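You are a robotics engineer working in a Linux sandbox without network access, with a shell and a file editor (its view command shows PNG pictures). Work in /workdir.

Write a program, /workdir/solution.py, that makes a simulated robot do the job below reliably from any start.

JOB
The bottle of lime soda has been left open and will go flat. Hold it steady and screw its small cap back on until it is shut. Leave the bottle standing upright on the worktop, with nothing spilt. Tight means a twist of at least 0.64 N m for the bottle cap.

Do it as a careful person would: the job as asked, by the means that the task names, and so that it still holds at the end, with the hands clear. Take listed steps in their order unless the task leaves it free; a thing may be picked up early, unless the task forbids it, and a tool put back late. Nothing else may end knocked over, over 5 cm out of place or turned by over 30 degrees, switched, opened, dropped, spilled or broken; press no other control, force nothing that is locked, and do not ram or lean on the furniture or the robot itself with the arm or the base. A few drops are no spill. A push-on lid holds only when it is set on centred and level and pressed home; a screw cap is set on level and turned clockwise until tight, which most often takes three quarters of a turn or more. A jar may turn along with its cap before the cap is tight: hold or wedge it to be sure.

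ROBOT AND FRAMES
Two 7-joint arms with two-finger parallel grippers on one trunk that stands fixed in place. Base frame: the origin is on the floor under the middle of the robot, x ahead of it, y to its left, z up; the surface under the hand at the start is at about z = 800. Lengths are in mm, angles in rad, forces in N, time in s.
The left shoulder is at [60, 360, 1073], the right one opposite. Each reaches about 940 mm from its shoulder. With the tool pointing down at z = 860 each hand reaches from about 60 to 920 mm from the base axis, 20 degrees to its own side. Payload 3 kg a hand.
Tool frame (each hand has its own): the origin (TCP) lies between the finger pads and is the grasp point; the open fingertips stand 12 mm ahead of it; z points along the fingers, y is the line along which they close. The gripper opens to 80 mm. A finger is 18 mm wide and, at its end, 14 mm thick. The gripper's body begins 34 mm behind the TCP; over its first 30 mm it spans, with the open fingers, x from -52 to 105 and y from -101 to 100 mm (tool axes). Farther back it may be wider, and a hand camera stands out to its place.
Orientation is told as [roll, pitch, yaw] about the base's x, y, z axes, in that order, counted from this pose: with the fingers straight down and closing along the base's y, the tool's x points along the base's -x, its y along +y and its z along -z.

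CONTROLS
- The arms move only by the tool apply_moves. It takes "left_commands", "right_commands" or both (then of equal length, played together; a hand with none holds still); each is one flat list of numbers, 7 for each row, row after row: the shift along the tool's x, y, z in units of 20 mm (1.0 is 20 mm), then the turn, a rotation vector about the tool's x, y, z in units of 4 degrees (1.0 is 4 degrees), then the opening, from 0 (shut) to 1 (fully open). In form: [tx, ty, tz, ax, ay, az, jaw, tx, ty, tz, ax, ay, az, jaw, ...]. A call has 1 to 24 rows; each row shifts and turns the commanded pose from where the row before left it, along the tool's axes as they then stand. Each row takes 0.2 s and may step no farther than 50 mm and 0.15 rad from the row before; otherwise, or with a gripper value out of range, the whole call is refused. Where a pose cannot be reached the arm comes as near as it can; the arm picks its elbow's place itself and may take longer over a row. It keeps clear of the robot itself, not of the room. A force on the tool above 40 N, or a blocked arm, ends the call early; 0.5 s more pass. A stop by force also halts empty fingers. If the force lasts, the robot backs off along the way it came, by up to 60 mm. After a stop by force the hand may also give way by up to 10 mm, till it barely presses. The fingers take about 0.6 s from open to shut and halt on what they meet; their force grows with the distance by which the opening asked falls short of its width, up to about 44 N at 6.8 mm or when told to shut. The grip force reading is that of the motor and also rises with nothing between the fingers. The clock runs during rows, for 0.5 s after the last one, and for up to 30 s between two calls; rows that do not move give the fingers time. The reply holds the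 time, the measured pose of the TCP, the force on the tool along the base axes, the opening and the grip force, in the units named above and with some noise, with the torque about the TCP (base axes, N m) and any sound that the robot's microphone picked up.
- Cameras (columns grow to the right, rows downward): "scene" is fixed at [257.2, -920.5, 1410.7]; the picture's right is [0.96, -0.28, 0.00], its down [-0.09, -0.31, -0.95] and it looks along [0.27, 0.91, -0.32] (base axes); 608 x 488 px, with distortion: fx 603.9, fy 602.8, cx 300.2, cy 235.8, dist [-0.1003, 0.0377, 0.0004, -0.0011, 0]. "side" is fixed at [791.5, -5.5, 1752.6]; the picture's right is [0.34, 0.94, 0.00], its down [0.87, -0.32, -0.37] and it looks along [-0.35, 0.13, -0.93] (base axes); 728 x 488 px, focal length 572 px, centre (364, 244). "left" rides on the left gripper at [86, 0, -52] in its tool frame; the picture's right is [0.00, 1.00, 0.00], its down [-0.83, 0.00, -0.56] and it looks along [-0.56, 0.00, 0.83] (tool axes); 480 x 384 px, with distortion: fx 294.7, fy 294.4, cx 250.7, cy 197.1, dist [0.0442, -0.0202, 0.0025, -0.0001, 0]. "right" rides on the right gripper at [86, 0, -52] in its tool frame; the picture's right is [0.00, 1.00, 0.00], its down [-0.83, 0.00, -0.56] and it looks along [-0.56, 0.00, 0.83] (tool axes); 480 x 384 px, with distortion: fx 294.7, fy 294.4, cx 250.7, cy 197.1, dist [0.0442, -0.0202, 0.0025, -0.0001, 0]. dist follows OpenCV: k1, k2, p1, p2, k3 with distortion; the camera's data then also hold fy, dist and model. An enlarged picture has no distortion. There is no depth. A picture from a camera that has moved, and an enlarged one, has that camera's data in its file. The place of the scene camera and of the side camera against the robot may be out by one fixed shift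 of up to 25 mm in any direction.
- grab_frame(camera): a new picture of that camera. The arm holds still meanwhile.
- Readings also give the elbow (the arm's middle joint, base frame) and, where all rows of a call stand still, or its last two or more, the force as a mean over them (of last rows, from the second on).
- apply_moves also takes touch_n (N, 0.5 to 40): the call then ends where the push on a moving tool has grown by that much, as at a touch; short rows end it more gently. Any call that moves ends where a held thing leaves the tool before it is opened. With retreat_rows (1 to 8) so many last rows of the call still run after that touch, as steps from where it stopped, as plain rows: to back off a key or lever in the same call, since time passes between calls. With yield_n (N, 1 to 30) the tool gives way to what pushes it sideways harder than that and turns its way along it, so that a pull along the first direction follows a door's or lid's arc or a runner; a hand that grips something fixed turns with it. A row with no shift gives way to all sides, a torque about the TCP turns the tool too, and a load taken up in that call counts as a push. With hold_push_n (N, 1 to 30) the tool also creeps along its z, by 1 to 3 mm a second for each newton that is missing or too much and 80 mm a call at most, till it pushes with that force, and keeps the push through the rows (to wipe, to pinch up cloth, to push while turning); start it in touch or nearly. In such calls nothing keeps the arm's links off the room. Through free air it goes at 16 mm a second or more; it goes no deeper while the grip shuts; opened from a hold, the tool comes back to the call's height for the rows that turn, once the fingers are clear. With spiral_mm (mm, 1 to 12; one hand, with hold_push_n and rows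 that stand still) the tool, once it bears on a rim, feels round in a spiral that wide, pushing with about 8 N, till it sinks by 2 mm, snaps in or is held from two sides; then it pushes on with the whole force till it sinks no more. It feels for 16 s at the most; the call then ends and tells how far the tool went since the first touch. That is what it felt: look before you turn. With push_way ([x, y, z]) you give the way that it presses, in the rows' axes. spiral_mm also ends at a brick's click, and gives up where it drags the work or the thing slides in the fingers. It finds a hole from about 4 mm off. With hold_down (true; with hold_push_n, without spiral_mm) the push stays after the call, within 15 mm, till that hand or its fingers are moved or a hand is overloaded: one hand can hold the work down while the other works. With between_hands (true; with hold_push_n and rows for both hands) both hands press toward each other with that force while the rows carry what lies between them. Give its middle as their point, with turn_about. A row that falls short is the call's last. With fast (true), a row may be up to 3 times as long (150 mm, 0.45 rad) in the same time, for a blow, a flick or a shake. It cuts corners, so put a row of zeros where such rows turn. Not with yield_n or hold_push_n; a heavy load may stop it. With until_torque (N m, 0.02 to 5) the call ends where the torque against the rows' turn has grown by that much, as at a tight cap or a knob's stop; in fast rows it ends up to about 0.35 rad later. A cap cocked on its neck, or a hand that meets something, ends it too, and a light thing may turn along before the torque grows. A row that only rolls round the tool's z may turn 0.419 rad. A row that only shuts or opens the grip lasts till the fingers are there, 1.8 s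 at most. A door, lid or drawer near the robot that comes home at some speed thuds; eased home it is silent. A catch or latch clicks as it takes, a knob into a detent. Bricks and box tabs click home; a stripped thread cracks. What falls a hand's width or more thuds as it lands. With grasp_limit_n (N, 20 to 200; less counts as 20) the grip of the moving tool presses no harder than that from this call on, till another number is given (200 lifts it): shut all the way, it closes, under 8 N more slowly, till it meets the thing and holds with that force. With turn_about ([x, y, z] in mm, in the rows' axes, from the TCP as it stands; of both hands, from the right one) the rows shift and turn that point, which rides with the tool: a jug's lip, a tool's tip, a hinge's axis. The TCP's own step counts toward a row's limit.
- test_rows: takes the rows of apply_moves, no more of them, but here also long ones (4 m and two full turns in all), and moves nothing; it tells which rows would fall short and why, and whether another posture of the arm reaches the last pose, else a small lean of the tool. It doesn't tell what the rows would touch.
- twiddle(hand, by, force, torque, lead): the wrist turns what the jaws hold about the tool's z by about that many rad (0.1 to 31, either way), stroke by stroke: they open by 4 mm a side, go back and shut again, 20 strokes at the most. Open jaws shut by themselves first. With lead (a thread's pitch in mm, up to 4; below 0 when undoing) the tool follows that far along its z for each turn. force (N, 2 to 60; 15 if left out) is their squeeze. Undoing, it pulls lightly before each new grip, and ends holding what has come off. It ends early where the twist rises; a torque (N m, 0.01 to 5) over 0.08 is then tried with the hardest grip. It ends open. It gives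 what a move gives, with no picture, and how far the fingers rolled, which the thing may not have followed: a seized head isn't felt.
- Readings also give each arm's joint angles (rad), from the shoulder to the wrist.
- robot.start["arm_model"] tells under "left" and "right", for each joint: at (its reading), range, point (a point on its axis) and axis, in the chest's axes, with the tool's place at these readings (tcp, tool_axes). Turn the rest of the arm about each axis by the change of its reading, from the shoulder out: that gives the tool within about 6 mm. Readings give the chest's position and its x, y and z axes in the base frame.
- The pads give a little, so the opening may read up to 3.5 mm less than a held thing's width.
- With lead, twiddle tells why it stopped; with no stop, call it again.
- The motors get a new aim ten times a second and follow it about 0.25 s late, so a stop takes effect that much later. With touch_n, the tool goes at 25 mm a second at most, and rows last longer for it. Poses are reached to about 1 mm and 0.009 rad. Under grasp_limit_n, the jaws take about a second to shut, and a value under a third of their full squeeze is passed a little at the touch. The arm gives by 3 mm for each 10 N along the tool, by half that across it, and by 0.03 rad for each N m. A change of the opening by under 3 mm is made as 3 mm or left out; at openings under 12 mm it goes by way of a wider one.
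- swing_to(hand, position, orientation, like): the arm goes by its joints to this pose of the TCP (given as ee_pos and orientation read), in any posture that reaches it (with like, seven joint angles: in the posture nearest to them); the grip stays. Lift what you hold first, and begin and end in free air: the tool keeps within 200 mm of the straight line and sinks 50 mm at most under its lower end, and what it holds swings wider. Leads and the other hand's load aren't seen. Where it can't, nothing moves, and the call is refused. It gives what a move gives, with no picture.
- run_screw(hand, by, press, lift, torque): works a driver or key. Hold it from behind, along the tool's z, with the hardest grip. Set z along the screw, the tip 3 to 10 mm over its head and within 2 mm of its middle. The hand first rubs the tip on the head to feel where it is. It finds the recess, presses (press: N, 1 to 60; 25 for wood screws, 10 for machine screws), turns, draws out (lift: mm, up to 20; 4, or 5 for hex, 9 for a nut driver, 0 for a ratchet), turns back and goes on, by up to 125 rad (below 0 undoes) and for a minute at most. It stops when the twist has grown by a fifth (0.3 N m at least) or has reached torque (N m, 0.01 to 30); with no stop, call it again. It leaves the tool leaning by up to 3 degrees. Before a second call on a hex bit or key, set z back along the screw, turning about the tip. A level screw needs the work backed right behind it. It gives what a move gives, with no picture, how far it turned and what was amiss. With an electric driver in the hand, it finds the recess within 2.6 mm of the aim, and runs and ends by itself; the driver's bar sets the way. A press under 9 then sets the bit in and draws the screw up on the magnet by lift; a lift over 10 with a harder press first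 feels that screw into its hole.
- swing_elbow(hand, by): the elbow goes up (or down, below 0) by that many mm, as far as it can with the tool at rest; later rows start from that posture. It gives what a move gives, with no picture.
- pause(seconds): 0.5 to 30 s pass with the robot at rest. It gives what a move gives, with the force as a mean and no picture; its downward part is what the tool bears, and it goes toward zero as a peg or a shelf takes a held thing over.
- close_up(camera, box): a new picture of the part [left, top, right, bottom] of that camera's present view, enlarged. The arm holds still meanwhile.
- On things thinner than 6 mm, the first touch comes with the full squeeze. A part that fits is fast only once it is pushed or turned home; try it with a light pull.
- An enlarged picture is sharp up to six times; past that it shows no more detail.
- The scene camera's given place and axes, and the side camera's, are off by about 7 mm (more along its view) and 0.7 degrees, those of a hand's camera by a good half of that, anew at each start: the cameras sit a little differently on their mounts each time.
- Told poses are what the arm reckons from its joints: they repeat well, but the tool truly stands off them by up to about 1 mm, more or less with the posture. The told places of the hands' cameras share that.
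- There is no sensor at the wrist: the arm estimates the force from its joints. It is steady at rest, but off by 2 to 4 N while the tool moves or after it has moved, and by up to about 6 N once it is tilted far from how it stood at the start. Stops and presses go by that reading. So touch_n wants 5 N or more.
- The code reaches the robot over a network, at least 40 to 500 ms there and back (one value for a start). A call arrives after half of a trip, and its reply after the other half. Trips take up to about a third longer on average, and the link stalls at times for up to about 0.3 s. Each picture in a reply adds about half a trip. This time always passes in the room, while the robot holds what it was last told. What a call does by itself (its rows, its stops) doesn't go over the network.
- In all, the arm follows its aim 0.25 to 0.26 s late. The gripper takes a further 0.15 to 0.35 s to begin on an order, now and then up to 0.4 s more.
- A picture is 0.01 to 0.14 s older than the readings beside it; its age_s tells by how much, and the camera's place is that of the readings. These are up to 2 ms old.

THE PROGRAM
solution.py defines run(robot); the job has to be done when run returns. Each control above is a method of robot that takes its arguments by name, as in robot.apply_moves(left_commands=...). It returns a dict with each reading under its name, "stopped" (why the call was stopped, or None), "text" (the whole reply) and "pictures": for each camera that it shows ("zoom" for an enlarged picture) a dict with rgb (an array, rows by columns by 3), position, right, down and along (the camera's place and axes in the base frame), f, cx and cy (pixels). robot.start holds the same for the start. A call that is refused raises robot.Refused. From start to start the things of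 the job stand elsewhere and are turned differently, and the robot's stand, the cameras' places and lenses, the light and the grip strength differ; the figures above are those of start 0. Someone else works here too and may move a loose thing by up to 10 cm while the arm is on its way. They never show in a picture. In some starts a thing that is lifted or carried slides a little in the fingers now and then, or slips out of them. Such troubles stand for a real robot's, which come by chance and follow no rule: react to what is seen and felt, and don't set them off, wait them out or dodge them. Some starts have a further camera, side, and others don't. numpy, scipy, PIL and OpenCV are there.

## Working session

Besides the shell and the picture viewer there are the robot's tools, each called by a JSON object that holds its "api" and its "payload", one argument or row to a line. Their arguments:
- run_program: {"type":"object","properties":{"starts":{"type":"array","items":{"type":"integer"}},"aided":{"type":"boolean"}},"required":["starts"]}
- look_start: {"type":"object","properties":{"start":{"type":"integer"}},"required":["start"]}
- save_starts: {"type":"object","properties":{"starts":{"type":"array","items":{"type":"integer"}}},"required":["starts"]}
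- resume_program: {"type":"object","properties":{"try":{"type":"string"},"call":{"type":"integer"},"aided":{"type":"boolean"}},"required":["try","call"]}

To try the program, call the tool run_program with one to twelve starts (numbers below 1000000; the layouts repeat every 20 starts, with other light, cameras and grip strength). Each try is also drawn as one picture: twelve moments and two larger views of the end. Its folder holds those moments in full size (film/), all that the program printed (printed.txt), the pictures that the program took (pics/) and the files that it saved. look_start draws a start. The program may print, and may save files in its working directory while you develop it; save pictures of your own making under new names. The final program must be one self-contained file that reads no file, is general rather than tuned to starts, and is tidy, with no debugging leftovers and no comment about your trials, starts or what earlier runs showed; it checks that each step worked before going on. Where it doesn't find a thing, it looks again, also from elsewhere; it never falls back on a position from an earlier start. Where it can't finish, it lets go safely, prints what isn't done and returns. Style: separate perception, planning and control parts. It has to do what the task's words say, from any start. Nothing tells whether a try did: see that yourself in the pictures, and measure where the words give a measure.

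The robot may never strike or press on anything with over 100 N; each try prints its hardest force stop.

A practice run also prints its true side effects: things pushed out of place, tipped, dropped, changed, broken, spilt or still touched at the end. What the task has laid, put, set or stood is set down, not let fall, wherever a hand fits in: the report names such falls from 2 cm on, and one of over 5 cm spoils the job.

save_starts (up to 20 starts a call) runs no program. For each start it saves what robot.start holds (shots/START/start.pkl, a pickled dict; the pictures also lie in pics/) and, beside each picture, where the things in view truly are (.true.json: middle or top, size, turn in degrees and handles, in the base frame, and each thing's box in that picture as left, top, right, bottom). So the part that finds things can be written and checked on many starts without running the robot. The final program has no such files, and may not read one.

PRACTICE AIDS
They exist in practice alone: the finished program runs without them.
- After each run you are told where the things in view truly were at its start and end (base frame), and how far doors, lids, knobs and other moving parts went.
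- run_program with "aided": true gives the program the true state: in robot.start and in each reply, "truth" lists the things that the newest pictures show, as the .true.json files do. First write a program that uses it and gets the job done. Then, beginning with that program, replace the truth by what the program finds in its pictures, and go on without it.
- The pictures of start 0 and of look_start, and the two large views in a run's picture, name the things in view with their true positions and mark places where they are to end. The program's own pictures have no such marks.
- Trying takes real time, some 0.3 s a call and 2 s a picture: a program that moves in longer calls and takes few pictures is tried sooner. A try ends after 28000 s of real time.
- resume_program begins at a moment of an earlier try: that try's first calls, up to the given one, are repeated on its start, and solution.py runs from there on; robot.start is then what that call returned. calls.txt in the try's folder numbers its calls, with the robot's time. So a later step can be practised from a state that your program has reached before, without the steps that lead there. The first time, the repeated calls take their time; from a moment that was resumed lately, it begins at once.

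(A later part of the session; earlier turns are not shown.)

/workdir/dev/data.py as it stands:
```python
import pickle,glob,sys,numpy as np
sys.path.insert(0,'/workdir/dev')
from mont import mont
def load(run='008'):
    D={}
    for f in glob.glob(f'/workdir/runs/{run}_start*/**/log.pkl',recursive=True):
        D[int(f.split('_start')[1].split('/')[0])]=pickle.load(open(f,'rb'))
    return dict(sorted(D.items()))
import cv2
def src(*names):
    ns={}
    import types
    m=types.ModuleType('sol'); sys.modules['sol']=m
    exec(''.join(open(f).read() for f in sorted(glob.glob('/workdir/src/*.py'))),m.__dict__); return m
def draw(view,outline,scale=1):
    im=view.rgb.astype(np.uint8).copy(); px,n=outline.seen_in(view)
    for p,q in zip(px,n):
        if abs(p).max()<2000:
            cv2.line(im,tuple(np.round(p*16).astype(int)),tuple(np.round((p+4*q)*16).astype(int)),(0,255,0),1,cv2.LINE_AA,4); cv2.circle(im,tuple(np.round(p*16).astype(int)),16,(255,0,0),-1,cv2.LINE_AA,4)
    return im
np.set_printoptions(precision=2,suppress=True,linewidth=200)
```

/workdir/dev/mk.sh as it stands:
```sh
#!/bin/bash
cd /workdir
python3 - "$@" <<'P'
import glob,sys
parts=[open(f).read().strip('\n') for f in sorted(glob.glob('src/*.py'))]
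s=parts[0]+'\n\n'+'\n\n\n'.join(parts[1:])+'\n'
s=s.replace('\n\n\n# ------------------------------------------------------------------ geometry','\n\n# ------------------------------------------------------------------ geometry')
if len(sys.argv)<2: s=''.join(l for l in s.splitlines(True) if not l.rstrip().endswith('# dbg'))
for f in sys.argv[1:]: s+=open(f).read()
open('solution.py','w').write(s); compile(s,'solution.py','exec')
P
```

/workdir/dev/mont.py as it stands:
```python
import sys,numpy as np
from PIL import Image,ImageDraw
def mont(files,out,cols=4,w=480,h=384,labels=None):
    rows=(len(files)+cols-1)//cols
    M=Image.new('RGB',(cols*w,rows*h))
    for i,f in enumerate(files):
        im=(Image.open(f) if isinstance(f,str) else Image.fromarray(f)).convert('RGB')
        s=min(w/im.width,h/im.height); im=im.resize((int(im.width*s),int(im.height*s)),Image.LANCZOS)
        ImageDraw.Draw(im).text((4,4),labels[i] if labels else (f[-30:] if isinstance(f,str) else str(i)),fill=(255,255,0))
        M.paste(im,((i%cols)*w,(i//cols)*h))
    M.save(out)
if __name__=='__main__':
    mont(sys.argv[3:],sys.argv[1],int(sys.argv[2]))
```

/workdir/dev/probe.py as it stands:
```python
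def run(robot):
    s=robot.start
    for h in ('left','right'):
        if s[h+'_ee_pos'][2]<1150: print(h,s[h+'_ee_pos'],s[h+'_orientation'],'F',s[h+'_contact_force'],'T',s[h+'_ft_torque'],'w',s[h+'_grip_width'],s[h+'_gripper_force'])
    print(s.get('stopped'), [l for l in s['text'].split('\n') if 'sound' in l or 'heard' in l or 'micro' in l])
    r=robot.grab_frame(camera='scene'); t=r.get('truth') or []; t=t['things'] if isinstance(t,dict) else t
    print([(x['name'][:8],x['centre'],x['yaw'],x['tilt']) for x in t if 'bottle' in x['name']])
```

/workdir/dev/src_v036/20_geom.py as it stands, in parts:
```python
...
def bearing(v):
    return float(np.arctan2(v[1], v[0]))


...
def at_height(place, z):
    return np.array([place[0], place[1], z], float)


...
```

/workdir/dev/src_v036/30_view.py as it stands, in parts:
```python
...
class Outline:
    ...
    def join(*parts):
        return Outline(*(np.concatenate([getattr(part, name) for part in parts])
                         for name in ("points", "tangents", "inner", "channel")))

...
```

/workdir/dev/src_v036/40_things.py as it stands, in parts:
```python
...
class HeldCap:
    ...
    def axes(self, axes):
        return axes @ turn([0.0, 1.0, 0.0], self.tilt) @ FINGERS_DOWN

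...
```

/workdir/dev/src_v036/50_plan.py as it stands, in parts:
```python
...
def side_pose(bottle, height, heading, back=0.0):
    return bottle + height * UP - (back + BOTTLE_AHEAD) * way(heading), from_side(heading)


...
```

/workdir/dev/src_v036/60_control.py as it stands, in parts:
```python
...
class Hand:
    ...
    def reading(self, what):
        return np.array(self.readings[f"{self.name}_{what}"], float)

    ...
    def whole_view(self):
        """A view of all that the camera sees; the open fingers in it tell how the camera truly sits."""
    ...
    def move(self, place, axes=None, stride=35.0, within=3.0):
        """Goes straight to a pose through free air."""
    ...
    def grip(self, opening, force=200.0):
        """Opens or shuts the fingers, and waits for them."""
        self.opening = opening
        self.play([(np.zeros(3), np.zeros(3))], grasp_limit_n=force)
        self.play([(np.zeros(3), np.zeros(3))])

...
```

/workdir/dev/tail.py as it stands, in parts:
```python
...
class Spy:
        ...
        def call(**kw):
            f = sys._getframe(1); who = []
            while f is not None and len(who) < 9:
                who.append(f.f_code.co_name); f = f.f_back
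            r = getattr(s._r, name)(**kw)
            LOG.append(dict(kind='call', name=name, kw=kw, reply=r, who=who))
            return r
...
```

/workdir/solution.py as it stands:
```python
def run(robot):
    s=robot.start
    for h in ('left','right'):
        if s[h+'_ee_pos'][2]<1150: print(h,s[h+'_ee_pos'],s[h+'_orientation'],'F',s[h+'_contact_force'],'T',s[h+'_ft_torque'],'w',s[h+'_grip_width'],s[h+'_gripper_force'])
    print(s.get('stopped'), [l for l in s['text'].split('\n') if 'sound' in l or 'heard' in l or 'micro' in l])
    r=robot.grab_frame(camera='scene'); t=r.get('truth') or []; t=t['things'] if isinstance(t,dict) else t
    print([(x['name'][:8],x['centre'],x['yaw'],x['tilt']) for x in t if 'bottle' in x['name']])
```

View /workdir/dev/v.png

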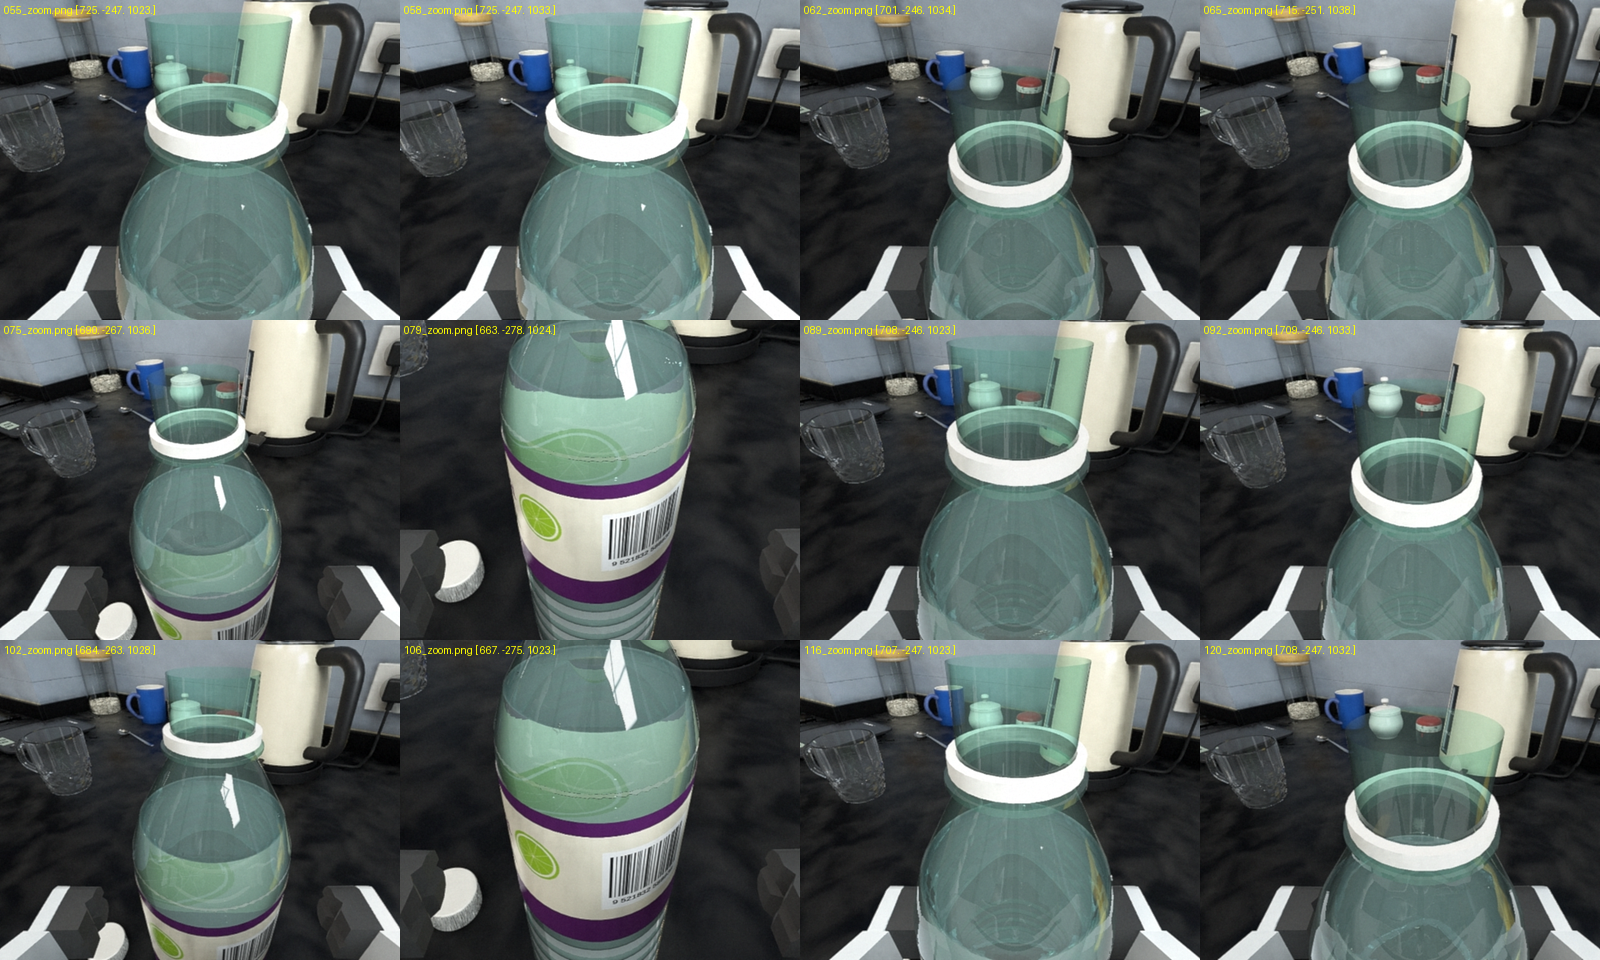

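{"api": "resume_program", "payload": {
  "try": "036_start6518",
  "call": 98,
  "aided": true
}}

```text
start 6518: the program ran to its end; ended at 93 s after 1 calls; force stops 0; side effects: soda bottle is still touched; picture: runs/041_start6518/film.png
truly, at the start (base frame, mm): bottle of lime soda middle [773.0, -219.0, 907.0], turned -159.0 degrees; glass mug middle [866.0, 166.0, 847.0], turned 118.0 degrees; bottle cap middle [730.0, -130.0, 808.0], turned 0.0 degrees
truly, at the end (base frame, mm): bottle of lime soda middle [754.0, -217.0, 907.0], turned -162.0 degrees; bottle cap middle [730.0, -130.0, 808.0], turned 0.0 degrees; coaster middle [880.0, -130.0, 803.0], turned 10.0 degrees; kettle switch middle [1048.0, -114.0, 838.0], turned to 0.0 degrees (shut 0.0, open 14.0); glass mug middle [866.0, 166.0, 847.0], turned 118.0 degrees; kettle middle [1143.0, -142.0, 914.0], turned -120.0 degrees; electric kettle lid middle [1158.0, -118.0, 1015.0], turned to -0.0 degrees (shut 0.0, open 82.0); kettle base middle [1159.0, -114.0, 811.0], turned -120.0 degrees
truly, parts that move: top drawer slides from 0 (shut) to 360 (open) mm: 0 at the start, 0 to 0 on the way, 0 at the end; kettle switch turns from 0 (shut) to 14 (open) degrees: 0 at the start, 0 to 0 on the way, 0 at the end; electric kettle lid turns from 0 (shut) to 82 (open) degrees: -0 at the start, -0 to -0 on the way, -0 at the end
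right [750.7, -218.3, 937.9] [-3.079, 1.571, 0.647] F [-0.4, -0.1, 4.1] T [-0.24, 0.43, -0.07] w 56.8 22.3
None []
[('bottle o', [754.0, -217.0, 907.0], -162.0, 0), ('bottle c', [730.0, -130.0, 808.0], 0.0, 0)]
```

{"api": "resume_program", "payload": {
  "try": "036_start6518",
  "call": 101,
  "aided": true
}}

```text
start 6518: the program ran to its end; ended at 97 s after 1 calls; force stops 0; side effects: soda bottle is still touched; picture: runs/042_start6518/film.png
truly, at the start (base frame, mm): bottle of lime soda middle [773.0, -219.0, 907.0], turned -159.0 degrees; glass mug middle [866.0, 166.0, 847.0], turned 118.0 degrees; bottle cap middle [730.0, -130.0, 808.0], turned 0.0 degrees
truly, at the end (base frame, mm): bottle of lime soda middle [750.0, -221.0, 907.0], turned -152.0 degrees; bottle cap middle [730.0, -130.0, 808.0], turned 0.0 degrees; coaster middle [880.0, -130.0, 803.0], turned 10.0 degrees; top drawer middle [745.0, -330.0, 636.0], slid to 0.0 (shut 0.0, open 360.0); kettle switch middle [1048.0, -114.0, 838.0], turned to 0.0 degrees (shut 0.0, open 14.0); glass mug middle [866.0, 166.0, 847.0], turned 118.0 degrees; kettle middle [1143.0, -142.0, 914.0], turned -120.0 degrees; electric kettle lid middle [1158.0, -118.0, 1015.0], turned to -0.0 degrees (shut 0.0, open 82.0); kettle base middle [1159.0, -114.0, 811.0], turned -120.0 degrees
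truly, parts that move: top drawer slides from 0 (shut) to 360 (open) mm: 0 at the start, 0 to 0 on the way, 0 at the end; kettle switch turns from 0 (shut) to 14 (open) degrees: 0 at the start, 0 to 0 on the way, 0 at the end; electric kettle lid turns from 0 (shut) to 82 (open) degrees: -0 at the start, -0 to -0 on the way, -0 at the end
right [750.9, -218.1, 947.0] [-2.875, 1.571, 0.85] F [-0.8, -0.1, -0.2] T [-0.48, 0.34, 0.0] w 62.7 25.4
None []
[('bottle o', [750.0, -221.0, 907.0], -152.0, 0), ('bottle c', [730.0, -130.0, 808.0], 0.0, 0)]
```

{"api": "resume_program", "payload": {
  "try": "036_start6518",
  "call": 104,
  "aided": true
}}

```text
start 6518: the program ran to its end; ended at 100 s after 1 calls; force stops 0; side effects: soda bottle is still touched; picture: runs/043_start6518/film.png
truly, at the start (base frame, mm): bottle of lime soda middle [773.0, -219.0, 907.0], turned -159.0 degrees; glass mug middle [866.0, 166.0, 847.0], turned 118.0 degrees; bottle cap middle [730.0, -130.0, 808.0], turned 0.0 degrees
truly, at the end (base frame, mm): bottle of lime soda middle [750.0, -221.0, 907.0], turned -152.0 degrees; bottle cap middle [730.0, -130.0, 808.0], turned 0.0 degrees; coaster middle [880.0, -130.0, 803.0], turned 10.0 degrees; top drawer middle [745.0, -330.0, 636.0], slid to 0.0 (shut 0.0, open 360.0); kettle switch middle [1048.0, -114.0, 838.0], turned to 0.0 degrees (shut 0.0, open 14.0); glass mug middle [866.0, 166.0, 847.0], turned 118.0 degrees; kettle middle [1143.0, -142.0, 914.0], turned -120.0 degrees; electric kettle lid middle [1158.0, -118.0, 1015.0], turned to -0.0 degrees (shut 0.0, open 82.0); kettle base middle [1159.0, -114.0, 811.0], turned -120.0 degrees
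truly, parts that move: top drawer slides from 0 (shut) to 360 (open) mm: 0 at the start, 0 to 0 on the way, 0 at the end; kettle switch turns from 0 (shut) to 14 (open) degrees: 0 at the start, 0 to 0 on the way, 0 at the end; electric kettle lid turns from 0 (shut) to 82 (open) degrees: -0 at the start, -0 to -0 on the way, -0 at the end
right [751.2, -217.9, 947.0] [-2.33, 1.571, 1.394] F [-0.4, -0.9, 2.4] T [-0.42, 0.42, 0.02] w 63.0 26.9
stopped in row 4 (right hand): the force on the tool changed by as much as was asked; the commanded pose now lies on the row's line, as far along as the tool got []
[('bottle o', [750.0, -221.0, 907.0], -152.0, 0), ('bottle c', [730.0, -130.0, 808.0], 0.0, 0)]
```

{"api": "resume_program", "payload": {
  "try": "036_start6518",
  "call": 106,
  "aided": true
}}

```text
start 6518: the program ran to its end; ended at 106 s after 1 calls; force stops 0; side effects: soda bottle is still touched; picture: runs/044_start6518/film.png
truly, at the start (base frame, mm): bottle of lime soda middle [773.0, -219.0, 907.0], turned -159.0 degrees; glass mug middle [866.0, 166.0, 847.0], turned 118.0 degrees; bottle cap middle [730.0, -130.0, 808.0], turned 0.0 degrees
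truly, at the end (base frame, mm): bottle of lime soda middle [752.0, -226.0, 907.0], turned -152.0 degrees; bottle cap middle [730.0, -130.0, 808.0], turned 0.0 degrees; coaster middle [880.0, -130.0, 803.0], turned 10.0 degrees; top drawer middle [745.0, -330.0, 636.0], slid to 0.0 (shut 0.0, open 360.0); kettle switch middle [1048.0, -114.0, 838.0], turned to 0.0 degrees (shut 0.0, open 14.0); glass mug middle [866.0, 166.0, 847.0], turned 118.0 degrees; kettle middle [1143.0, -142.0, 914.0], turned -120.0 degrees; electric kettle lid middle [1158.0, -118.0, 1015.0], turned to -0.0 degrees (shut 0.0, open 82.0); kettle base middle [1159.0, -114.0, 811.0], turned -120.0 degrees
truly, parts that move: top drawer slides from 0 (shut) to 360 (open) mm: 0 at the start, 0 to 0 on the way, 0 at the end; kettle switch turns from 0 (shut) to 14 (open) degrees: 0 at the start, 0 to 0 on the way, 0 at the end; electric kettle lid turns from 0 (shut) to 82 (open) degrees: -0 at the start, -0 to -0 on the way, -0 at the end
right [750.3, -218.2, 947.2] [-1.569, 1.564, 2.155] F [-1.8, 0.5, 3.6] T [-0.33, 0.38, 0.02] w 75.6 0.0
None []
[('bottle o', [752.0, -226.0, 907.0], -152.0, 0), ('bottle c', [730.0, -130.0, 808.0], 0.0, 0)]
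```

```bash
cd /workdir; cat > dev/x30.py <<'P'

def state(h,tag=''):
    r=h.call('grab_frame',camera='scene'); t=r.get('truth') or []; t=t['things'] if isinstance(t,dict) else t
    b=[x for x in t if 'bottle o' in x['name']]
    rel=(np.array(b[0]['centre'])-h.place)@h.axes if b else None
    print(tag,'w %.1f f %.1f'%(h.width,h.reading('gripper_force')),'F',h.reading('contact_force')@h.axes,'bottle in tool',rel,b and (b[0]['yaw'],b[0]['tilt']))
def zoom_scene(h,name,cam='scene',half=45):
    p=h.call('grab_frame',camera=cam)['pictures'][cam]
    l=(h.place-np.array(p['position']))@np.array([p['right'],p['down'],p['along']]).T
    c=l[:2]/l[2]*p['f']+[p['cx'],p['cy']]
    z=h.call('close_up',camera=cam,box=[c[0]-half*1.25,c[1]-half,c[0]+half*1.25,c[1]+half])['pictures']['zoom']
    cv2.imwrite(name,np.asarray(z['rgb'])[...,::-1])
P
cat > dev/x31.py <<'P'

def _run(robot):
    job=Job(robot); h=job.hands[1]
    state(h,'start'); zoom_scene(h,'a.png')
    v=h.whole_view(); cv2.imwrite('b.png',v.rgb.astype(np.uint8)[...,::-1])
    for k in range(2):
        h.grip(0.0,20.); state(h,'shut 20'); h.grip(1.0); state(h,'open')
    f=h.axes[:,2]
    for d in (4,4,6):
        h.move(h.place-d*f,stride=2.,within=1.); state(h,'back %d'%d)
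    zoom_scene(h,'c.png')
P
dev/mk.sh dev/tail.py dev/x30.py dev/x31.py
```

```text
(no output)
```

{"api": "resume_program", "payload": {
  "try": "036_start6518",
  "call": 106,
  "aided": true
}}

```text
start 6518: the program ran to its end; ended at 130 s after 28 calls; force stops 0; side effects: soda bottle is still touched; picture: runs/045_start6518/film.png
truly, at the start (base frame, mm): bottle of lime soda middle [773.0, -219.0, 907.0], turned -159.0 degrees; glass mug middle [866.0, 166.0, 847.0], turned 118.0 degrees; bottle cap middle [730.0, -130.0, 808.0], turned 0.0 degrees
truly, at the end (base frame, mm): bottle of lime soda middle [742.0, -236.0, 907.0], turned -152.0 degrees; bottle cap middle [730.0, -130.0, 808.0], turned 0.0 degrees; coaster middle [880.0, -130.0, 803.0], turned 10.0 degrees; top drawer middle [745.0, -330.0, 636.0], slid to 0.0 (shut 0.0, open 360.0); kettle switch middle [1048.0, -114.0, 838.0], turned to 0.0 degrees (shut 0.0, open 14.0); glass mug middle [866.0, 166.0, 847.0], turned 118.0 degrees; kettle middle [1143.0, -142.0, 914.0], turned -120.0 degrees; electric kettle lid middle [1158.0, -118.0, 1015.0], turned to -0.0 degrees (shut 0.0, open 82.0)
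truly, parts that move: top drawer slides from 0 (shut) to 360 (open) mm: 0 at the start, 0 to 0 on the way, 0 at the end; kettle switch turns from 0 (shut) to 14 (open) degrees: 0 at the start, 0 to 0 on the way, 0 at the end; electric kettle lid turns from 0 (shut) to 82 (open) degrees: -0 at the start, -0 to -0 on the way, -0 at the end
start w 75.6 f 0.0 F [ 3.59 -1.43 -1.23] bottle in tool [-40.15   7.72  -2.87] (-152.0, 0)
shut 20 w 76.6 f 20.7 F [ 5.   -0.71 -0.87] bottle in tool [-40.37   7.75  -2.67] (-152.0, 0)
open w 78.5 f 0.1 F [ 4.9  -0.65 -1.15] bottle in tool [-40.47   9.19  -2.2 ] (-152.0, 0)
shut 20 w 77.9 f 15.6 F [ 4.79  0.2  -2.21] bottle in tool [-40.55   8.66  -2.91] (-152.0, 0)
open w 79.9 f 0.3 F [ 6.69  0.27 -2.27] bottle in tool [-40.55   9.07  -2.12] (-152.0, 0)
back 4 w 79.9 f 0.3 F [11.3   0.1  -2.64] bottle in tool [-40.64   9.44  -2.46] (-152.0, 0)
back 4 w 79.9 f 0.0 F [ 6.99 -0.35  1.18] bottle in tool [-40.74   9.69  -1.79] (-152.0, 0)
back 6 w 79.9 f 0.7 F [15.   -1.82 -6.38] bottle in tool [-40.73   9.7   -3.23] (-152.0, 0)
```

```bash
cd /workdir; python3 - <<'P'
import sys; sys.path.insert(0,'/workdir/dev')
from data import *
fs=[f'/workdir/runs/045_start6518/{n}.png' for n in 'abc']
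mont([cv2.imread(f)[...,::-1] for f in fs],'/workdir/dev/v.png',3,520,416,list('abc'))
P
```

```text
(no output)
```

View /workdir/dev/v.png

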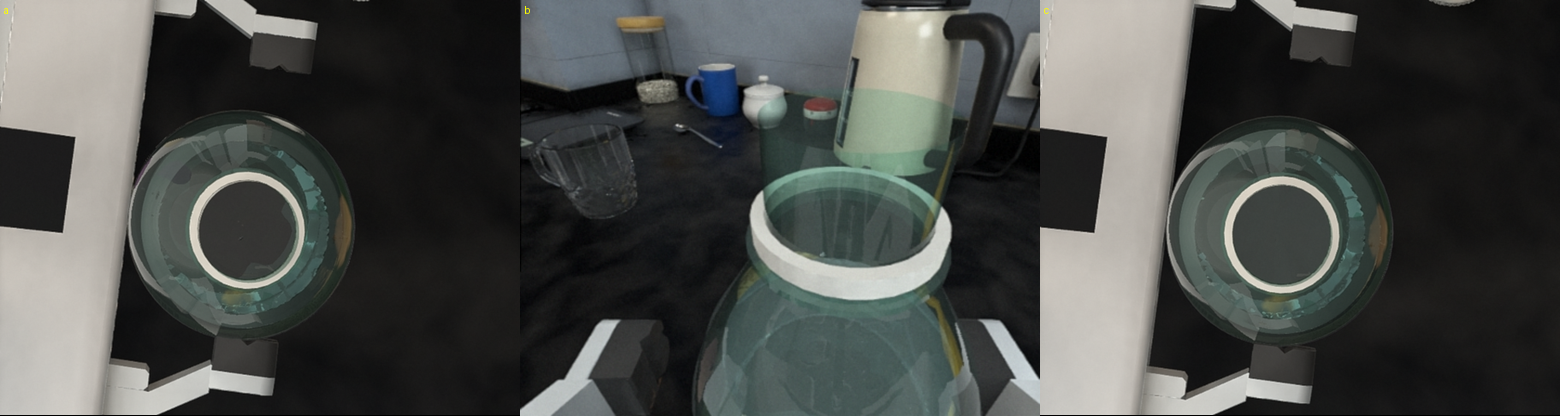

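```bash
cd /workdir; cp dev/probe.py solution.py
```

```text
(no output)
```

{"api": "resume_program", "payload": {
  "try": "036_start9807",
  "call": 161,
  "aided": true
}}

```text
start 9807: the program ran to its end; ended at 210 s after 1 calls; force stops 0; side effects: soda bottle is still touched; soda bottle/cap is still touched; picture: runs/046_start9807/film.png
truly, at the start (base frame, mm): bottle of lime soda middle [639.0, 160.0, 907.0], turned -74.0 degrees; bottle cap middle [730.0, -130.0, 808.0], turned 0.0 degrees
truly, at the end (base frame, mm): bottle of lime soda middle [631.0, 101.0, 908.0], turned -79.0 degrees; bottle cap middle [632.0, 102.0, 1011.0], turned 151.0 degrees; glass mug middle [866.0, 166.0, 847.0], turned 118.0 degrees; coaster middle [880.0, -130.0, 803.0], turned 10.0 degrees; kitchen scale tare button middle [894.0, 385.0, 819.0], slid to -0.0 (shut 0.0, open 2.0)
truly, parts that move: kitchen scale tare button slides from 0 (shut) to 2 (open) mm: -0 at the start, -0 to -0 on the way, -0 at the end; kettle switch turns from 0 (shut) to 14 (open) degrees: 0 at the start, 0 to 0 on the way, 0 at the end; electric kettle lid turns from 0 (shut) to 82 (open) degrees: -0 at the start, -0 to -0 on the way, -0 at the end; top drawer slides from 0 (shut) to 360 (open) mm: 0 at the start, 0 to 0 on the way, 0 at the end; middle drawer slides from 0 (shut) to 360 (open) mm: 0 at the start, 0 to 0 on the way, 0 at the end
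left [630.0, 103.5, 887.9] [1.531, 1.557, -2.732] F [1.1, 0.6, 0.3] T [-0.59, 0.39, 0.17] w 57.1 21.1
right [631.7, 102.8, 1017.2] [0.012, -0.002, -0.389] F [-2.9, 1.7, -1.5] T [0.45, 0.03, 0.12] w 30.4 46.2
None []
[('bottle o', [631.0, 101.0, 908.0], -79.0, 1), ('bottle c', [632.0, 102.0, 1011.0], 151.0, 1)]
```

{"api": "resume_program", "payload": {
  "try": "036_start9807",
  "call": 174,
  "aided": true
}}

```text
start 9807: the program ran to its end; ended at 225 s after 1 calls; force stops 0; side effects: soda bottle is still touched; soda bottle/cap is still touched; picture: runs/047_start9807/film.png
truly, at the start (base frame, mm): bottle of lime soda middle [639.0, 160.0, 907.0], turned -74.0 degrees; bottle cap middle [730.0, -130.0, 808.0], turned 0.0 degrees
truly, at the end (base frame, mm): bottle of lime soda middle [630.0, 102.0, 907.0], turned -79.0 degrees; bottle cap middle [631.0, 102.0, 1010.0], turned 141.0 degrees; coaster middle [880.0, -130.0, 803.0], turned 10.0 degrees; kitchen scale tare button middle [894.0, 385.0, 819.0], slid to -0.0 (shut 0.0, open 2.0)
truly, parts that move: kitchen scale tare button slides from 0 (shut) to 2 (open) mm: -0 at the start, -0 to -0 on the way, -0 at the end
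left [629.3, 104.4, 887.1] [2.696, 1.571, -1.564] F [-1.7, 2.4, 0.7] T [-0.39, -0.08, 0.06] w 58.3 26.7
right [630.8, 102.4, 1016.2] [0.0, 0.002, -2.265] F [-0.2, -0.9, -0.3] T [-0.02, -0.12, 0.25] w 30.4 45.6
None []
[('bottle o', [630.0, 102.0, 907.0], -79.0, 0), ('bottle c', [631.0, 102.0, 1010.0], 141.0, 0)]
```

{"api": "resume_program", "payload": {
  "try": "036_start9807",
  "call": 176,
  "aided": true
}}

```text
start 9807: the program ran to its end; ended at 228 s after 1 calls; force stops 0; side effects: soda bottle is still touched; picture: runs/048_start9807/film.png
truly, at the start (base frame, mm): bottle of lime soda middle [639.0, 160.0, 907.0], turned -74.0 degrees; bottle cap middle [730.0, -130.0, 808.0], turned 0.0 degrees
truly, at the end (base frame, mm): bottle of lime soda middle [631.0, 102.0, 907.0], turned -79.0 degrees; bottle cap middle [631.0, 102.0, 1010.0], turned 141.0 degrees; coaster middle [880.0, -130.0, 803.0], turned 10.0 degrees; kitchen scale tare button middle [894.0, 385.0, 819.0], slid to -0.0 (shut 0.0, open 2.0)
truly, parts that move: kitchen scale tare button slides from 0 (shut) to 2 (open) mm: -0 at the start, -0 to -0 on the way, -0 at the end
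left [629.4, 104.5, 887.1] [1.972, 1.571, -2.29] F [-0.7, 1.4, 0.4] T [-0.23, -0.17, 0.07] w 60.0 25.2
right [630.9, 102.4, 1016.1] [0.0, 0.002, -2.265] F [-0.8, 0.0, -0.2] T [-0.06, -0.12, 0.26] w 48.4 0.1
None []
[('bottle o', [631.0, 102.0, 907.0], -79.0, 0), ('bottle c', [631.0, 102.0, 1010.0], 141.0, 0)]
```

{"api": "resume_program", "payload": {
  "try": "036_start9807",
  "call": 188,
  "aided": true
}}

```text
start 9807: the program ran to its end; ended at 249 s after 1 calls; force stops 0; side effects: soda bottle is still touched; picture: runs/049_start9807/film.png
truly, at the start (base frame, mm): bottle of lime soda middle [639.0, 160.0, 907.0], turned -74.0 degrees; bottle cap middle [730.0, -130.0, 808.0], turned 0.0 degrees
truly, at the end (base frame, mm): bottle of lime soda middle [636.0, 110.0, 907.0], turned -88.0 degrees; bottle cap middle [636.0, 110.0, 1010.0], turned 131.0 degrees; glass mug middle [866.0, 166.0, 847.0], turned 118.0 degrees; coaster middle [880.0, -130.0, 803.0], turned 10.0 degrees; kitchen scale tare button middle [894.0, 385.0, 819.0], slid to -0.0 (shut 0.0, open 2.0)
truly, parts that move: kitchen scale tare button slides from 0 (shut) to 2 (open) mm: -0 at the start, -0 to -0 on the way, -0 at the end
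left [630.0, 104.2, 887.1] [2.15, 1.569, -2.112] F [-2.0, 0.7, -4.0] T [-0.19, 0.11, 0.3] w 80.0 0.0
None []
[('bottle o', [636.0, 110.0, 907.0], -88.0, 0), ('bottle c', [636.0, 110.0, 1010.0], 131.0, 0)]
```

```bash
cd /workdir; cp dev/solution_v036.py solution.py; ls dev | tr '\n' ' '; for d in runs/00[2-9]_* runs/01[0-5]_*; do echo "$d $(wc -l < $d/printed.txt) $(grep -v '^$' $d/printed.txt | head -1 | cut -c1-100)"; done | awk '{k=substr($1,6,3); if(c[k]++<1) print}'; grep -l "grasp_limit\|grip(0.0, *[0-9f]" dev/*.py
```

```text
ba.py ba2.py base.py calls.py data.py e1.py e10.py e2.py e3.py e30.py e31.py e32.py e33.py e34.py e4.py e5.py e6.py e7.py e8.py e9.py ed.py kin.py left.png mk.sh mont.py plans_after.txt plans_before.txt probe.py replay.py right.png scene.png show.py solution_v036.py src_v036 t1.py t10.py t11.py t12.py t13.py t14.py t15.py t16.py t17.py t18.py t19.py t2.py t20.py t21.py t22.py t23.py t24.py t25.py t26.py t27.py t28.py t29.py t3.py t30.py t31.py t32.py t4.py t5.py t6.py t7.py t8.py t9.py tail.py v.png x1.py x2.py x20.py x3.py x30.py x31.py x4.py x5.py x6.py x_rounds.py xlib.py runs/002_start15 57 [{'name': 'bottle of lime soda', 'centre': [550.0, 110.0, 907.0], 'size': [64.0, 64.0, 214.0], 'yaw'
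runs/003_start15 37 pause {'seconds': 0.5} t 29.4 STOP None pics []
runs/004_start15 17 open yaw 14.8 TzR 0.15 TzL 0.11 FR [-0.15, 0.5, 0.93] wL 63.5 28.5 b [545.0, 115.0, 907.0] -146.0 c 
runs/005_start15 34 apply_moves {'grasp_limit_n': 40} t 45.7 STOP None pics []
runs/006_start15 30 apply_moves {} t 11.5 STOP None pics []
runs/007_start15 5 400 [400.  259.9 820.7] False [159.1, 651.1, 1181.9]
runs/008_start0 4 dict_keys(['bottle of lime soda'])
runs/009_start15 8 [4.8 0. ] -> [ 4.8000e+00 -1.0000e-01  1.0284e+03] [-0.2, -0.1, 1.6] [([550.0, 110.0, 907.0], 0), ([
runs/010_start1 6 plan [693.53 122.13 800.  ] [681.66 -80.7  800.  ] None (np.float64(123.40414352570336), np.float64(
runs/011_start1 6 plan [694.94 121.07 800.  ] [681.5  -80.77 800.  ] None (np.float64(64.54512314197454), np.float64(-
runs/012_start1 19 plan [694.98 120.48 800.  ] [679.93 -80.82 800.  ] None (np.float64(122.30213646533915), np.float64(
runs/013_start1 38 [0. 0. 0.] 1 0  err [0.1 0.  0.1] rot [0. 0. 0.] dq [ 0.  0.  0.  1.  2. -2.  0.]
runs/014_start1 58 start yaw 100.8 Tz -0.11 L 0.37 F [-0.8, -2.3, 4.2] 31.0 46.3 (164.0, -100.0, 96.0)
runs/015_start1 32 plan [694.72 120.8 ] [679.72 -80.23 800.  ] None (117, -1, array([650., 120.]))
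dev/e1.py
dev/e33.py
dev/e4.py
dev/e5.py
dev/e8.py
dev/solution_v036.py
dev/t17.py
dev/x1.py
dev/x31.py
dev/x5.py
```

```bash
cd /workdir; cut -c1-150 runs/005_start15/printed.txt | tail -28; echo; cat dev/x5.py | head -40; echo; for d in runs/014_* runs/015_*; do echo $d; grep -v "^plan\|^neck\|^cap\|^load" $d/printed.txt | cut -c1-130 | head -12; done | head -60
```

```text
shut yaw 73.4 TzR 0.18 TzL 0.14 FR [-0.44, 1.95, 0.37] wL 63.5 41.4 b [546.0, 114.0, 907.0] -146.0 c 1010.0 rel 349.0
0 yaw 65.7 TzR 0.15 TzL 0.16 FR [0.23, 1.63, 0.63] wL 63.5 41.3 b [546.0, 114.0, 907.0] -146.0 c 1010.0 rel 341.0
1 yaw 57.6 TzR 0.14 TzL 0.17 FR [-0.27, 1.05, 1.54] wL 63.5 41.9 b [546.0, 114.0, 907.0] -146.0 c 1010.0 rel 332.0
2 yaw 49.7 TzR 0.15 TzL 0.17 FR [-0.72, 1.81, 1.51] wL 63.5 41.4 b [546.0, 114.0, 907.0] -146.0 c 1010.0 rel 324.0
3 yaw 41.6 TzR 0.16 TzL 0.19 FR [-0.1, 1.95, 0.49] wL 63.5 41.7 b [546.0, 114.0, 907.0] -146.0 c 1010.0 rel 317.0
4 yaw 33.6 TzR 0.11 TzL 0.08 FR [-1.14, 0.57, 1.1] wL 63.5 41.9 b [546.0, 114.0, 907.0] -146.0 c 1010.0 rel 309.0
5 yaw 30.5 TzR 0.05 TzL 0.07 FR [-0.11, 2.79, 1.54] wL 63.5 41.6 b [546.0, 114.0, 907.0] -146.0 c 1010.0 rel 305.0
6 yaw 27.6 TzR 0.04 TzL 0.1 FR [-0.22, 1.15, 0.44] wL 63.5 41.6 b [546.0, 114.0, 907.0] -146.0 c 1010.0 rel 302.0
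7 yaw 24.8 TzR 0.19 TzL 0.07 FR [0.08, 1.1, 0.62] wL 63.5 41.9 b [546.0, 114.0, 907.0] -146.0 c 1010.0 rel 300.0
8 yaw 21.7 TzR 0.19 TzL -0.05 FR [1.76, 1.52, 0.01] wL 63.5 42.1 b [546.0, 114.0, 907.0] -146.0 c 1010.0 rel 296.0
9 yaw 18.6 TzR 0.2 TzL 0.05 FR [-0.06, 1.28, 0.32] wL 63.5 41.4 b [546.0, 114.0, 907.0] -146.0 c 1010.0 rel 293.0
10 yaw 15.4 TzR 0.17 TzL -0.02 FR [-0.26, 3.47, 0.71] wL 63.5 41.9 b [546.0, 114.0, 907.0] -146.0 c 1010.0 rel 290.0
11 yaw 12.7 TzR 0.2 TzL -0.14 FR [0.76, 1.9, 2.04] wL 63.5 42.0 b [546.0, 114.0, 907.0] -146.0 c 1010.0 rel 287.0
12 yaw 10.0 TzR 0.37 TzL -0.25 FR [-0.04, 0.7, 0.89] wL 63.5 42.2 b [546.0, 114.0, 907.0] -146.0 c 1010.0 rel 284.0
13 yaw 7.3 TzR 0.35 TzL -0.31 FR [-0.41, 4.39, 0.36] wL 63.5 42.3 b [546.0, 114.0, 907.0] -146.0 c 1010.0 rel 282.0
14 yaw 4.4 TzR 0.51 TzL -0.37 FR [0.66, 1.56, 0.57] wL 63.5 41.8 b [546.0, 114.0, 907.0] -146.0 c 1010.0 rel 280.0
15 yaw 1.3 TzR 0.55 TzL -0.49 FR [1.04, 1.41, 0.9] wL 63.5 41.5 b [546.0, 114.0, 907.0] -147.0 c 1010.0 rel 278.0
16 yaw -1.7 TzR 0.48 TzL -0.45 FR [1.26, 3.15, 0.51] wL 63.5 41.5 b [546.0, 114.0, 907.0] -147.0 c 1010.0 rel 277.0
17 yaw -4.4 TzR 0.69 TzL -0.58 FR [0.15, 1.93, 1.39] wL 63.5 42.1 b [546.0, 114.0, 907.0] -147.0 c 1010.0 rel 275.0
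18 yaw -7.0 TzR 0.84 TzL -0.71 FR [0.93, 1.23, 1.84] wL 63.5 41.6 b [546.0, 114.0, 907.0] -147.0 c 1010.0 rel 273.0
19 yaw -10.1 TzR 0.88 TzL -0.74 FR [-0.62, 0.84, 1.02] wL 63.5 41.9 b [546.0, 114.0, 907.0] -147.0 c 1010.0 rel 271.0
20 yaw -13.0 TzR 0.95 TzL -0.75 FR [1.48, 1.88, 3.34] wL 63.5 41.8 b [546.0, 114.0, 907.0] -147.0 c 1010.0 rel 271.0
21 yaw -16.3 TzR 0.97 TzL -0.73 FR [0.19, 1.84, 3.17] wL 63.5 41.6 b [546.0, 114.0, 907.0] -147.0 c 1010.0 rel 271.0
22 yaw -19.2 TzR 0.72 TzL -0.49 FR [-0.08, 2.81, 3.8] wL 63.5 41.9 b [546.0, 114.0, 907.0] -147.0 c 1010.0 rel 271.0
23 yaw -22.2 TzR 0.75 TzL -0.48 FR [-0.13, 1.27, 0.53] wL 63.5 42.1 b [546.0, 114.0, 907.0] -147.0 c 1010.0 rel 271.0
24 yaw -25.6 TzR 0.6 TzL -0.3 FR [-0.55, 1.53, 0.91] wL 63.5 42.4 b [546.0, 114.0, 907.0] -147.0 c 1010.0 rel 271.0
25 yaw -28.4 TzR 0.75 TzL -0.44 FR [-0.6, 1.69, 0.03] wL 63.5 41.7 b [546.0, 114.0, 907.0] -147.0 c 1010.0 rel 271.0
open yaw -29.4 TzR 0.12 TzL 0.05 FR [-0.96, 0.1, 0.76] wL 63.7 36.7 b [546.0, 114.0, 907.0] -146.0 c 1010.0 rel 272.0

def run(robot):
    left, right = resume(robot)
    h0 = bearing(left.axes[:, 2]); foot = at_height(left.place + 3.5 * way(h0), left.place[2] - HOLD_HEIGHT)
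    for d in np.arange(-15, 21, 3.0):
        left.move(*side_pose(foot, HOLD_HEIGHT, h0 + np.radians(d)), stride=10, within=0.8)
        out = []
        left.grip(59 / 80); out += [left.width, left.reading('gripper_force')]
        left.grip(0.0, 24.0); out += [left.width, left.reading('gripper_force')]
        left.grip(0.0, 24.0); out += [left.width, left.reading('gripper_force')]
        b = [x for n, x in things(left.call('grab_frame', camera='left')).items() if n.startswith('bottle of')][0]
        print(d, 'rel %.1f' % ((b['yaw'] - np.degrees(bearing(left.axes[:, 2]))) % 30), np.array(out), (b['centre'] - left.place) @ left.axes)
        left.grip(0.92)

runs/014_start1
start yaw 100.8 Tz -0.11 L 0.37 F [-0.8, -2.3, 4.2] 31.0 46.3 (164.0, -100.0, 96.0)
ran yaw 11.9 Tz 0.01 L 0.48 F [-0.8, -1.5, 2.6] 31.0 46.2 (164.0, 172.0, 8.0)
0 yaw 10.6 Tz 0.02 L 0.37 F [-1.7, -2.4, 2.0] 31.0 45.9 
1 yaw 9.2 Tz -0.03 L 0.47 F [-1.5, -1.9, 2.6] 31.0 46.0 (164.0, 170.0, 6.0)
2 yaw 7.8 Tz -0.04 L 0.47 F [-1.8, -1.9, 2.6] 31.0 45.8 
3 yaw 6.3 Tz -0.1 L 0.49 F [-1.9, -0.9, 2.1] 31.0 45.8 (164.0, 167.0, 3.0)
4 yaw 4.9 Tz -0.03 L 0.48 F [-0.7, -1.3, 3.1] 31.0 45.8 
5 yaw 3.4 Tz -0.05 L 0.46 F [-2.0, -1.2, 2.8] 31.0 46.5 (164.0, 164.0, 0.0)
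6 yaw 1.9 Tz -0.05 L 0.47 F [-1.1, -1.2, 2.7] 31.0 46.4 
7 yaw 0.4 Tz 0.0 L 0.53 F [-2.2, -1.8, 2.6] 31.0 46.1 (164.0, 161.0, 357.0)
8 yaw -0.7 Tz -0.02 L 0.52 F [-1.7, -0.5, 2.5] 31.0 45.9 
9 yaw -2.2 Tz -0.03 L 0.52 F [-1.1, -0.6, 2.5] 30.6 46.3 (164.0, 158.0, 354.0)
runs/015_start1
seat [  0.27   0.34 202.39] HeldCap(x=np.float64(-0.14944553321429846), y=np.float64(0.06331463638715389), z=np.float64(14.4005620
stroke 4.271 None 0.2949974114412246 [ 652.8  122.3 1017.2] 46.1
stroke 4.265000000000001 None -0.12741959976878928 [ 652.6  121.9 1017.1] 46.0
stroke 4.265 None 0.046887284636688356 [ 652.9  122.3 1017.2] 45.9
stroke 4.267 None 0.07261714397613497 [ 653.3  122.7 1018.2] 46.3
stroke 4.2780000000000005 None 0.16268665510801375 [ 653.2  122.2 1018.5] 46.0
stroke 3.3739999999999997 stopped in row 12 (right hand): the torque grew by the amount asked; t -0.010151007165687766 [ 652.8  12
twists [ 0.   -0.02 -0.06 -0.08 -0.13 -0.07 -0.12 -0.07 -0.2 ] 0.040126466306651815
stroke 4.297 None -0.2911873609943049 [ 653.1  122.1 1018.6] 46.0
stroke 4.2780000000000005 None -0.15974460822593123 [ 653.1  121.7 1019. ] 45.9
twist 0.0
Traceback (most recent call last):
runs/015_start15
seat [ -0.12  -0.05 214.2 ] HeldCap(x=np.float64(0.0979592837374764), y=np.float64(0.06053123392650329), z=np.float64(14.396748490
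seat [ -0.1   0.4 214. ] HeldCap(x=np.float64(-0.24143613946895387), y=np.float64(-0.020739210811160518), z=np.float64(14.39440791
seat [  0.42   0.24 214.1 ] HeldCap(x=np.float64(-0.29754962617573866), y=np.float64(-0.027602047272378808), z=np.float64(14.39215
Setback: the cap doesn't slip over the neck.
Setback: the bottle is not where it was.
Setback: the bottle is not where it was.
runs/015_start6
Setback: the bottle is not where it was.
Setback: the bottle is not where it was.
Setback: the bottle is not where it was.
```

```bash
cd /workdir; python3 dev/calls.py 037_start6518 1 260 | grep "hold_bottle" | grep -v "fit\|pause\|close_up" | cut -c1-190 | sed -n '4,9p;18,24p'
cat > dev/x31.py <<'P'

def _run(robot):
    job=Job(robot); h=[x for x in job.hands if x.is_level][0]
    h0=bearing(h.axes[:,2]); foot=at_height(h.place+BOTTLE_AHEAD*way(h0),800)
    n=0
    for dh in (8,23):
      for ahead in (4,1,9):
        hd=h0+np.radians(dh)
        h.move(*side_pose(foot,HOLD_HEIGHT,hd,ahead-4),stride=10,within=0.8)
        out=[]
        for w in (66,62,58):
            h.grip(w/80); out+=['%.1f/%.0f'%(h.width,h.reading('gripper_force'))]
        h.grip(1.0)
        for f in (20,24):
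            h.grip(0.0,f); h.grip(0.0,f); out+=['L%d %.1f/%.0f'%(f,h.width,h.reading('gripper_force'))]
        state(h,f'{dh} {ahead} '+' '.join(out)); zoom_scene(h,f'z{n}.png',half=35); n+=1
        h.grip(1.0)
        if h.width<78.8: state(h,'stuck'); return
P
dev/mk.sh dev/tail.py dev/x30.py dev/x31.py
```

```text
121 118.1 l move<approach_bottle<hold_bottle 2 {} [619.4, 69.2, 888.1] [-2.252, 1.571, -0.155] F [3.0, 3.2, -2.9] T [-0.63, -0.33, -0.46] w 79.9 0.1   
124 121.0 l move<approach_bottle<hold_bottle 5 {} [645.7, 20.3, 888.4] [-2.204, 1.571, -0.11] F [1.7, 2.6, -2.3] T [-0.67, -0.16, -0.21] w 79.9 0.0   
125 124.2 l grip<grip_bottle<hold_bottle 1 {'grasp_limit_n': 24.0} [645.8, 20.3, 888.5] [3.105, 1.571, -1.084] F [1.7, 2.7, 0.5] T [-0.49, -0.22, -0.25] w 58.1 21.7   
126 125.0 l grip<grip_bottle<hold_bottle 1 {} [645.8, 20.3, 888.5] [3.14, 1.571, -1.049] F [2.7, 1.4, -0.8] T [-0.55, -0.2, -0.29] w 58.1 21.0   
127 126.1 l grip<release_bottle<hold_bottle 1 {'grasp_limit_n': 200.0} [645.8, 20.3, 888.5] [3.105, 1.571, -1.082] F [2.5, 1.2, -0.8] T [-0.46, -0.12, -0.27] w 79.9 0.1   
128 126.8 l grip<release_bottle<hold_bottle 1 {} [645.8, 20.3, 888.5] [-3.105, 1.571, -1.011] F [2.6, 1.3, -0.8] T [-0.46, -0.13, -0.28] w 79.9 0.0   
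137 140.3 l grip<release_bottle<hold_bottle 1 {'grasp_limit_n': 200.0} [646.1, 20.1, 887.3] [-0.681, 1.569, 1.588] F [3.0, 2.9, -1.3] T [-0.46, -0.3, -0.35] w 79.9 0.0   
138 141.1 l grip<release_bottle<hold_bottle 1 {} [646.1, 20.1, 887.4] [-0.705, 1.569, 1.564] F [3.0, 3.0, -1.3] T [-0.47, -0.3, -0.35] w 79.9 0.0   
139 143.4 l grip<grip_bottle<hold_bottle 1 {'grasp_limit_n': 24.0} [646.2, 20.2, 887.5] [-0.683, 1.57, 1.587] F [3.2, 2.5, -1.0] T [-0.34, -0.29, -0.31] w 58.1 23.6   
140 144.2 l grip<grip_bottle<hold_bottle 1 {} [646.2, 20.2, 887.5] [-0.775, 1.571, 1.494] F [3.1, 2.3, -1.1] T [-0.58, -0.36, -0.32] w 57.4 21.6   
141 146.5 l move<hold_bottle<cap_bottle 5 {} [645.7, 20.0, 888.2] [0.619, 1.571, 2.716] F [3.3, 1.6, -2.3] T [-0.46, -0.23, -0.43] w 57.4 20.5   
```

{"api": "resume_program", "payload": {
  "try": "037_start6518",
  "call": 124,
  "aided": true
}}

```text
start 6518: the program ran to its end; ended at 235 s after 135 calls; force stops 0; side effects: none; picture: runs/050_start6518/film.png
truly, at the start (base frame, mm): bottle of lime soda middle [773.0, -219.0, 907.0], turned -159.0 degrees; glass mug middle [866.0, 166.0, 847.0], turned 118.0 degrees; bottle cap middle [730.0, -130.0, 808.0], turned 0.0 degrees
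truly, at the end (base frame, mm): bottle of lime soda middle [647.0, 17.0, 907.0], turned -127.0 degrees; bottle cap middle [730.0, -130.0, 808.0], turned 0.0 degrees; glass mug middle [866.0, 166.0, 847.0], turned 118.0 degrees; coaster middle [880.0, -130.0, 803.0], turned 10.0 degrees; kettle switch middle [1048.0, -114.0, 838.0], turned to 0.0 degrees (shut 0.0, open 14.0); top drawer middle [745.0, -330.0, 636.0], slid to 0.0 (shut 0.0, open 360.0)
truly, parts that move: top drawer slides from 0 (shut) to 360 (open) mm: 0 at the start, 0 to 0 on the way, 0 at the end; kettle switch turns from 0 (shut) to 14 (open) degrees: 0 at the start, 0 to 0 on the way, 0 at the end; electric kettle lid turns from 0 (shut) to 82 (open) degrees: -0 at the start, -0 to -0 on the way, -0 at the end; kitchen scale tare button slides from 0 (shut) to 2 (open) mm: -0 at the start, -0 to -0 on the way, -0 at the end
8 4 66.0/0 62.0/0 59.1/10 L20 57.8/16 L24 56.8/21 w 56.8 f 21.3 F [-2.6  -2.68 -1.33] bottle in tool [19.2  -0.85  3.95] (-127.0, 0)
8 1 66.0/0 62.0/0 59.1/10 L20 57.8/16 L24 56.8/22 w 56.8 f 21.5 F [-1.9  -2.57  0.6 ] bottle in tool [19.1  -0.09 -0.44] (-127.0, 0)
8 9 66.0/0 62.0/1 59.1/9 L20 57.8/16 L24 56.8/21 w 56.8 f 21.2 F [-2.2  -3.37  0.7 ] bottle in tool [18.57  0.04  9.13] (-127.0, 0)
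23 4 66.0/0 62.7/4 60.1/13 L20 59.4/18 L24 58.7/22 w 58.7 f 21.8 F [-1.5  -2.34  1.12] bottle in tool [19.51  0.08  3.78] (-127.0, 0)
23 1 65.7/0 62.7/4 60.1/13 L20 59.4/17 L24 58.7/22 w 58.7 f 21.5 F [-1.9  -1.84 -0.87] bottle in tool [18.9  -0.28  1.01] (-127.0, 0)
23 9 65.7/0 62.7/4 60.1/13 L20 59.4/18 L24 58.7/22 w 58.7 f 21.6 F [-1.1 -2.4  0.2] bottle in tool [18.9   0.24  7.68] (-127.0, 0)
```

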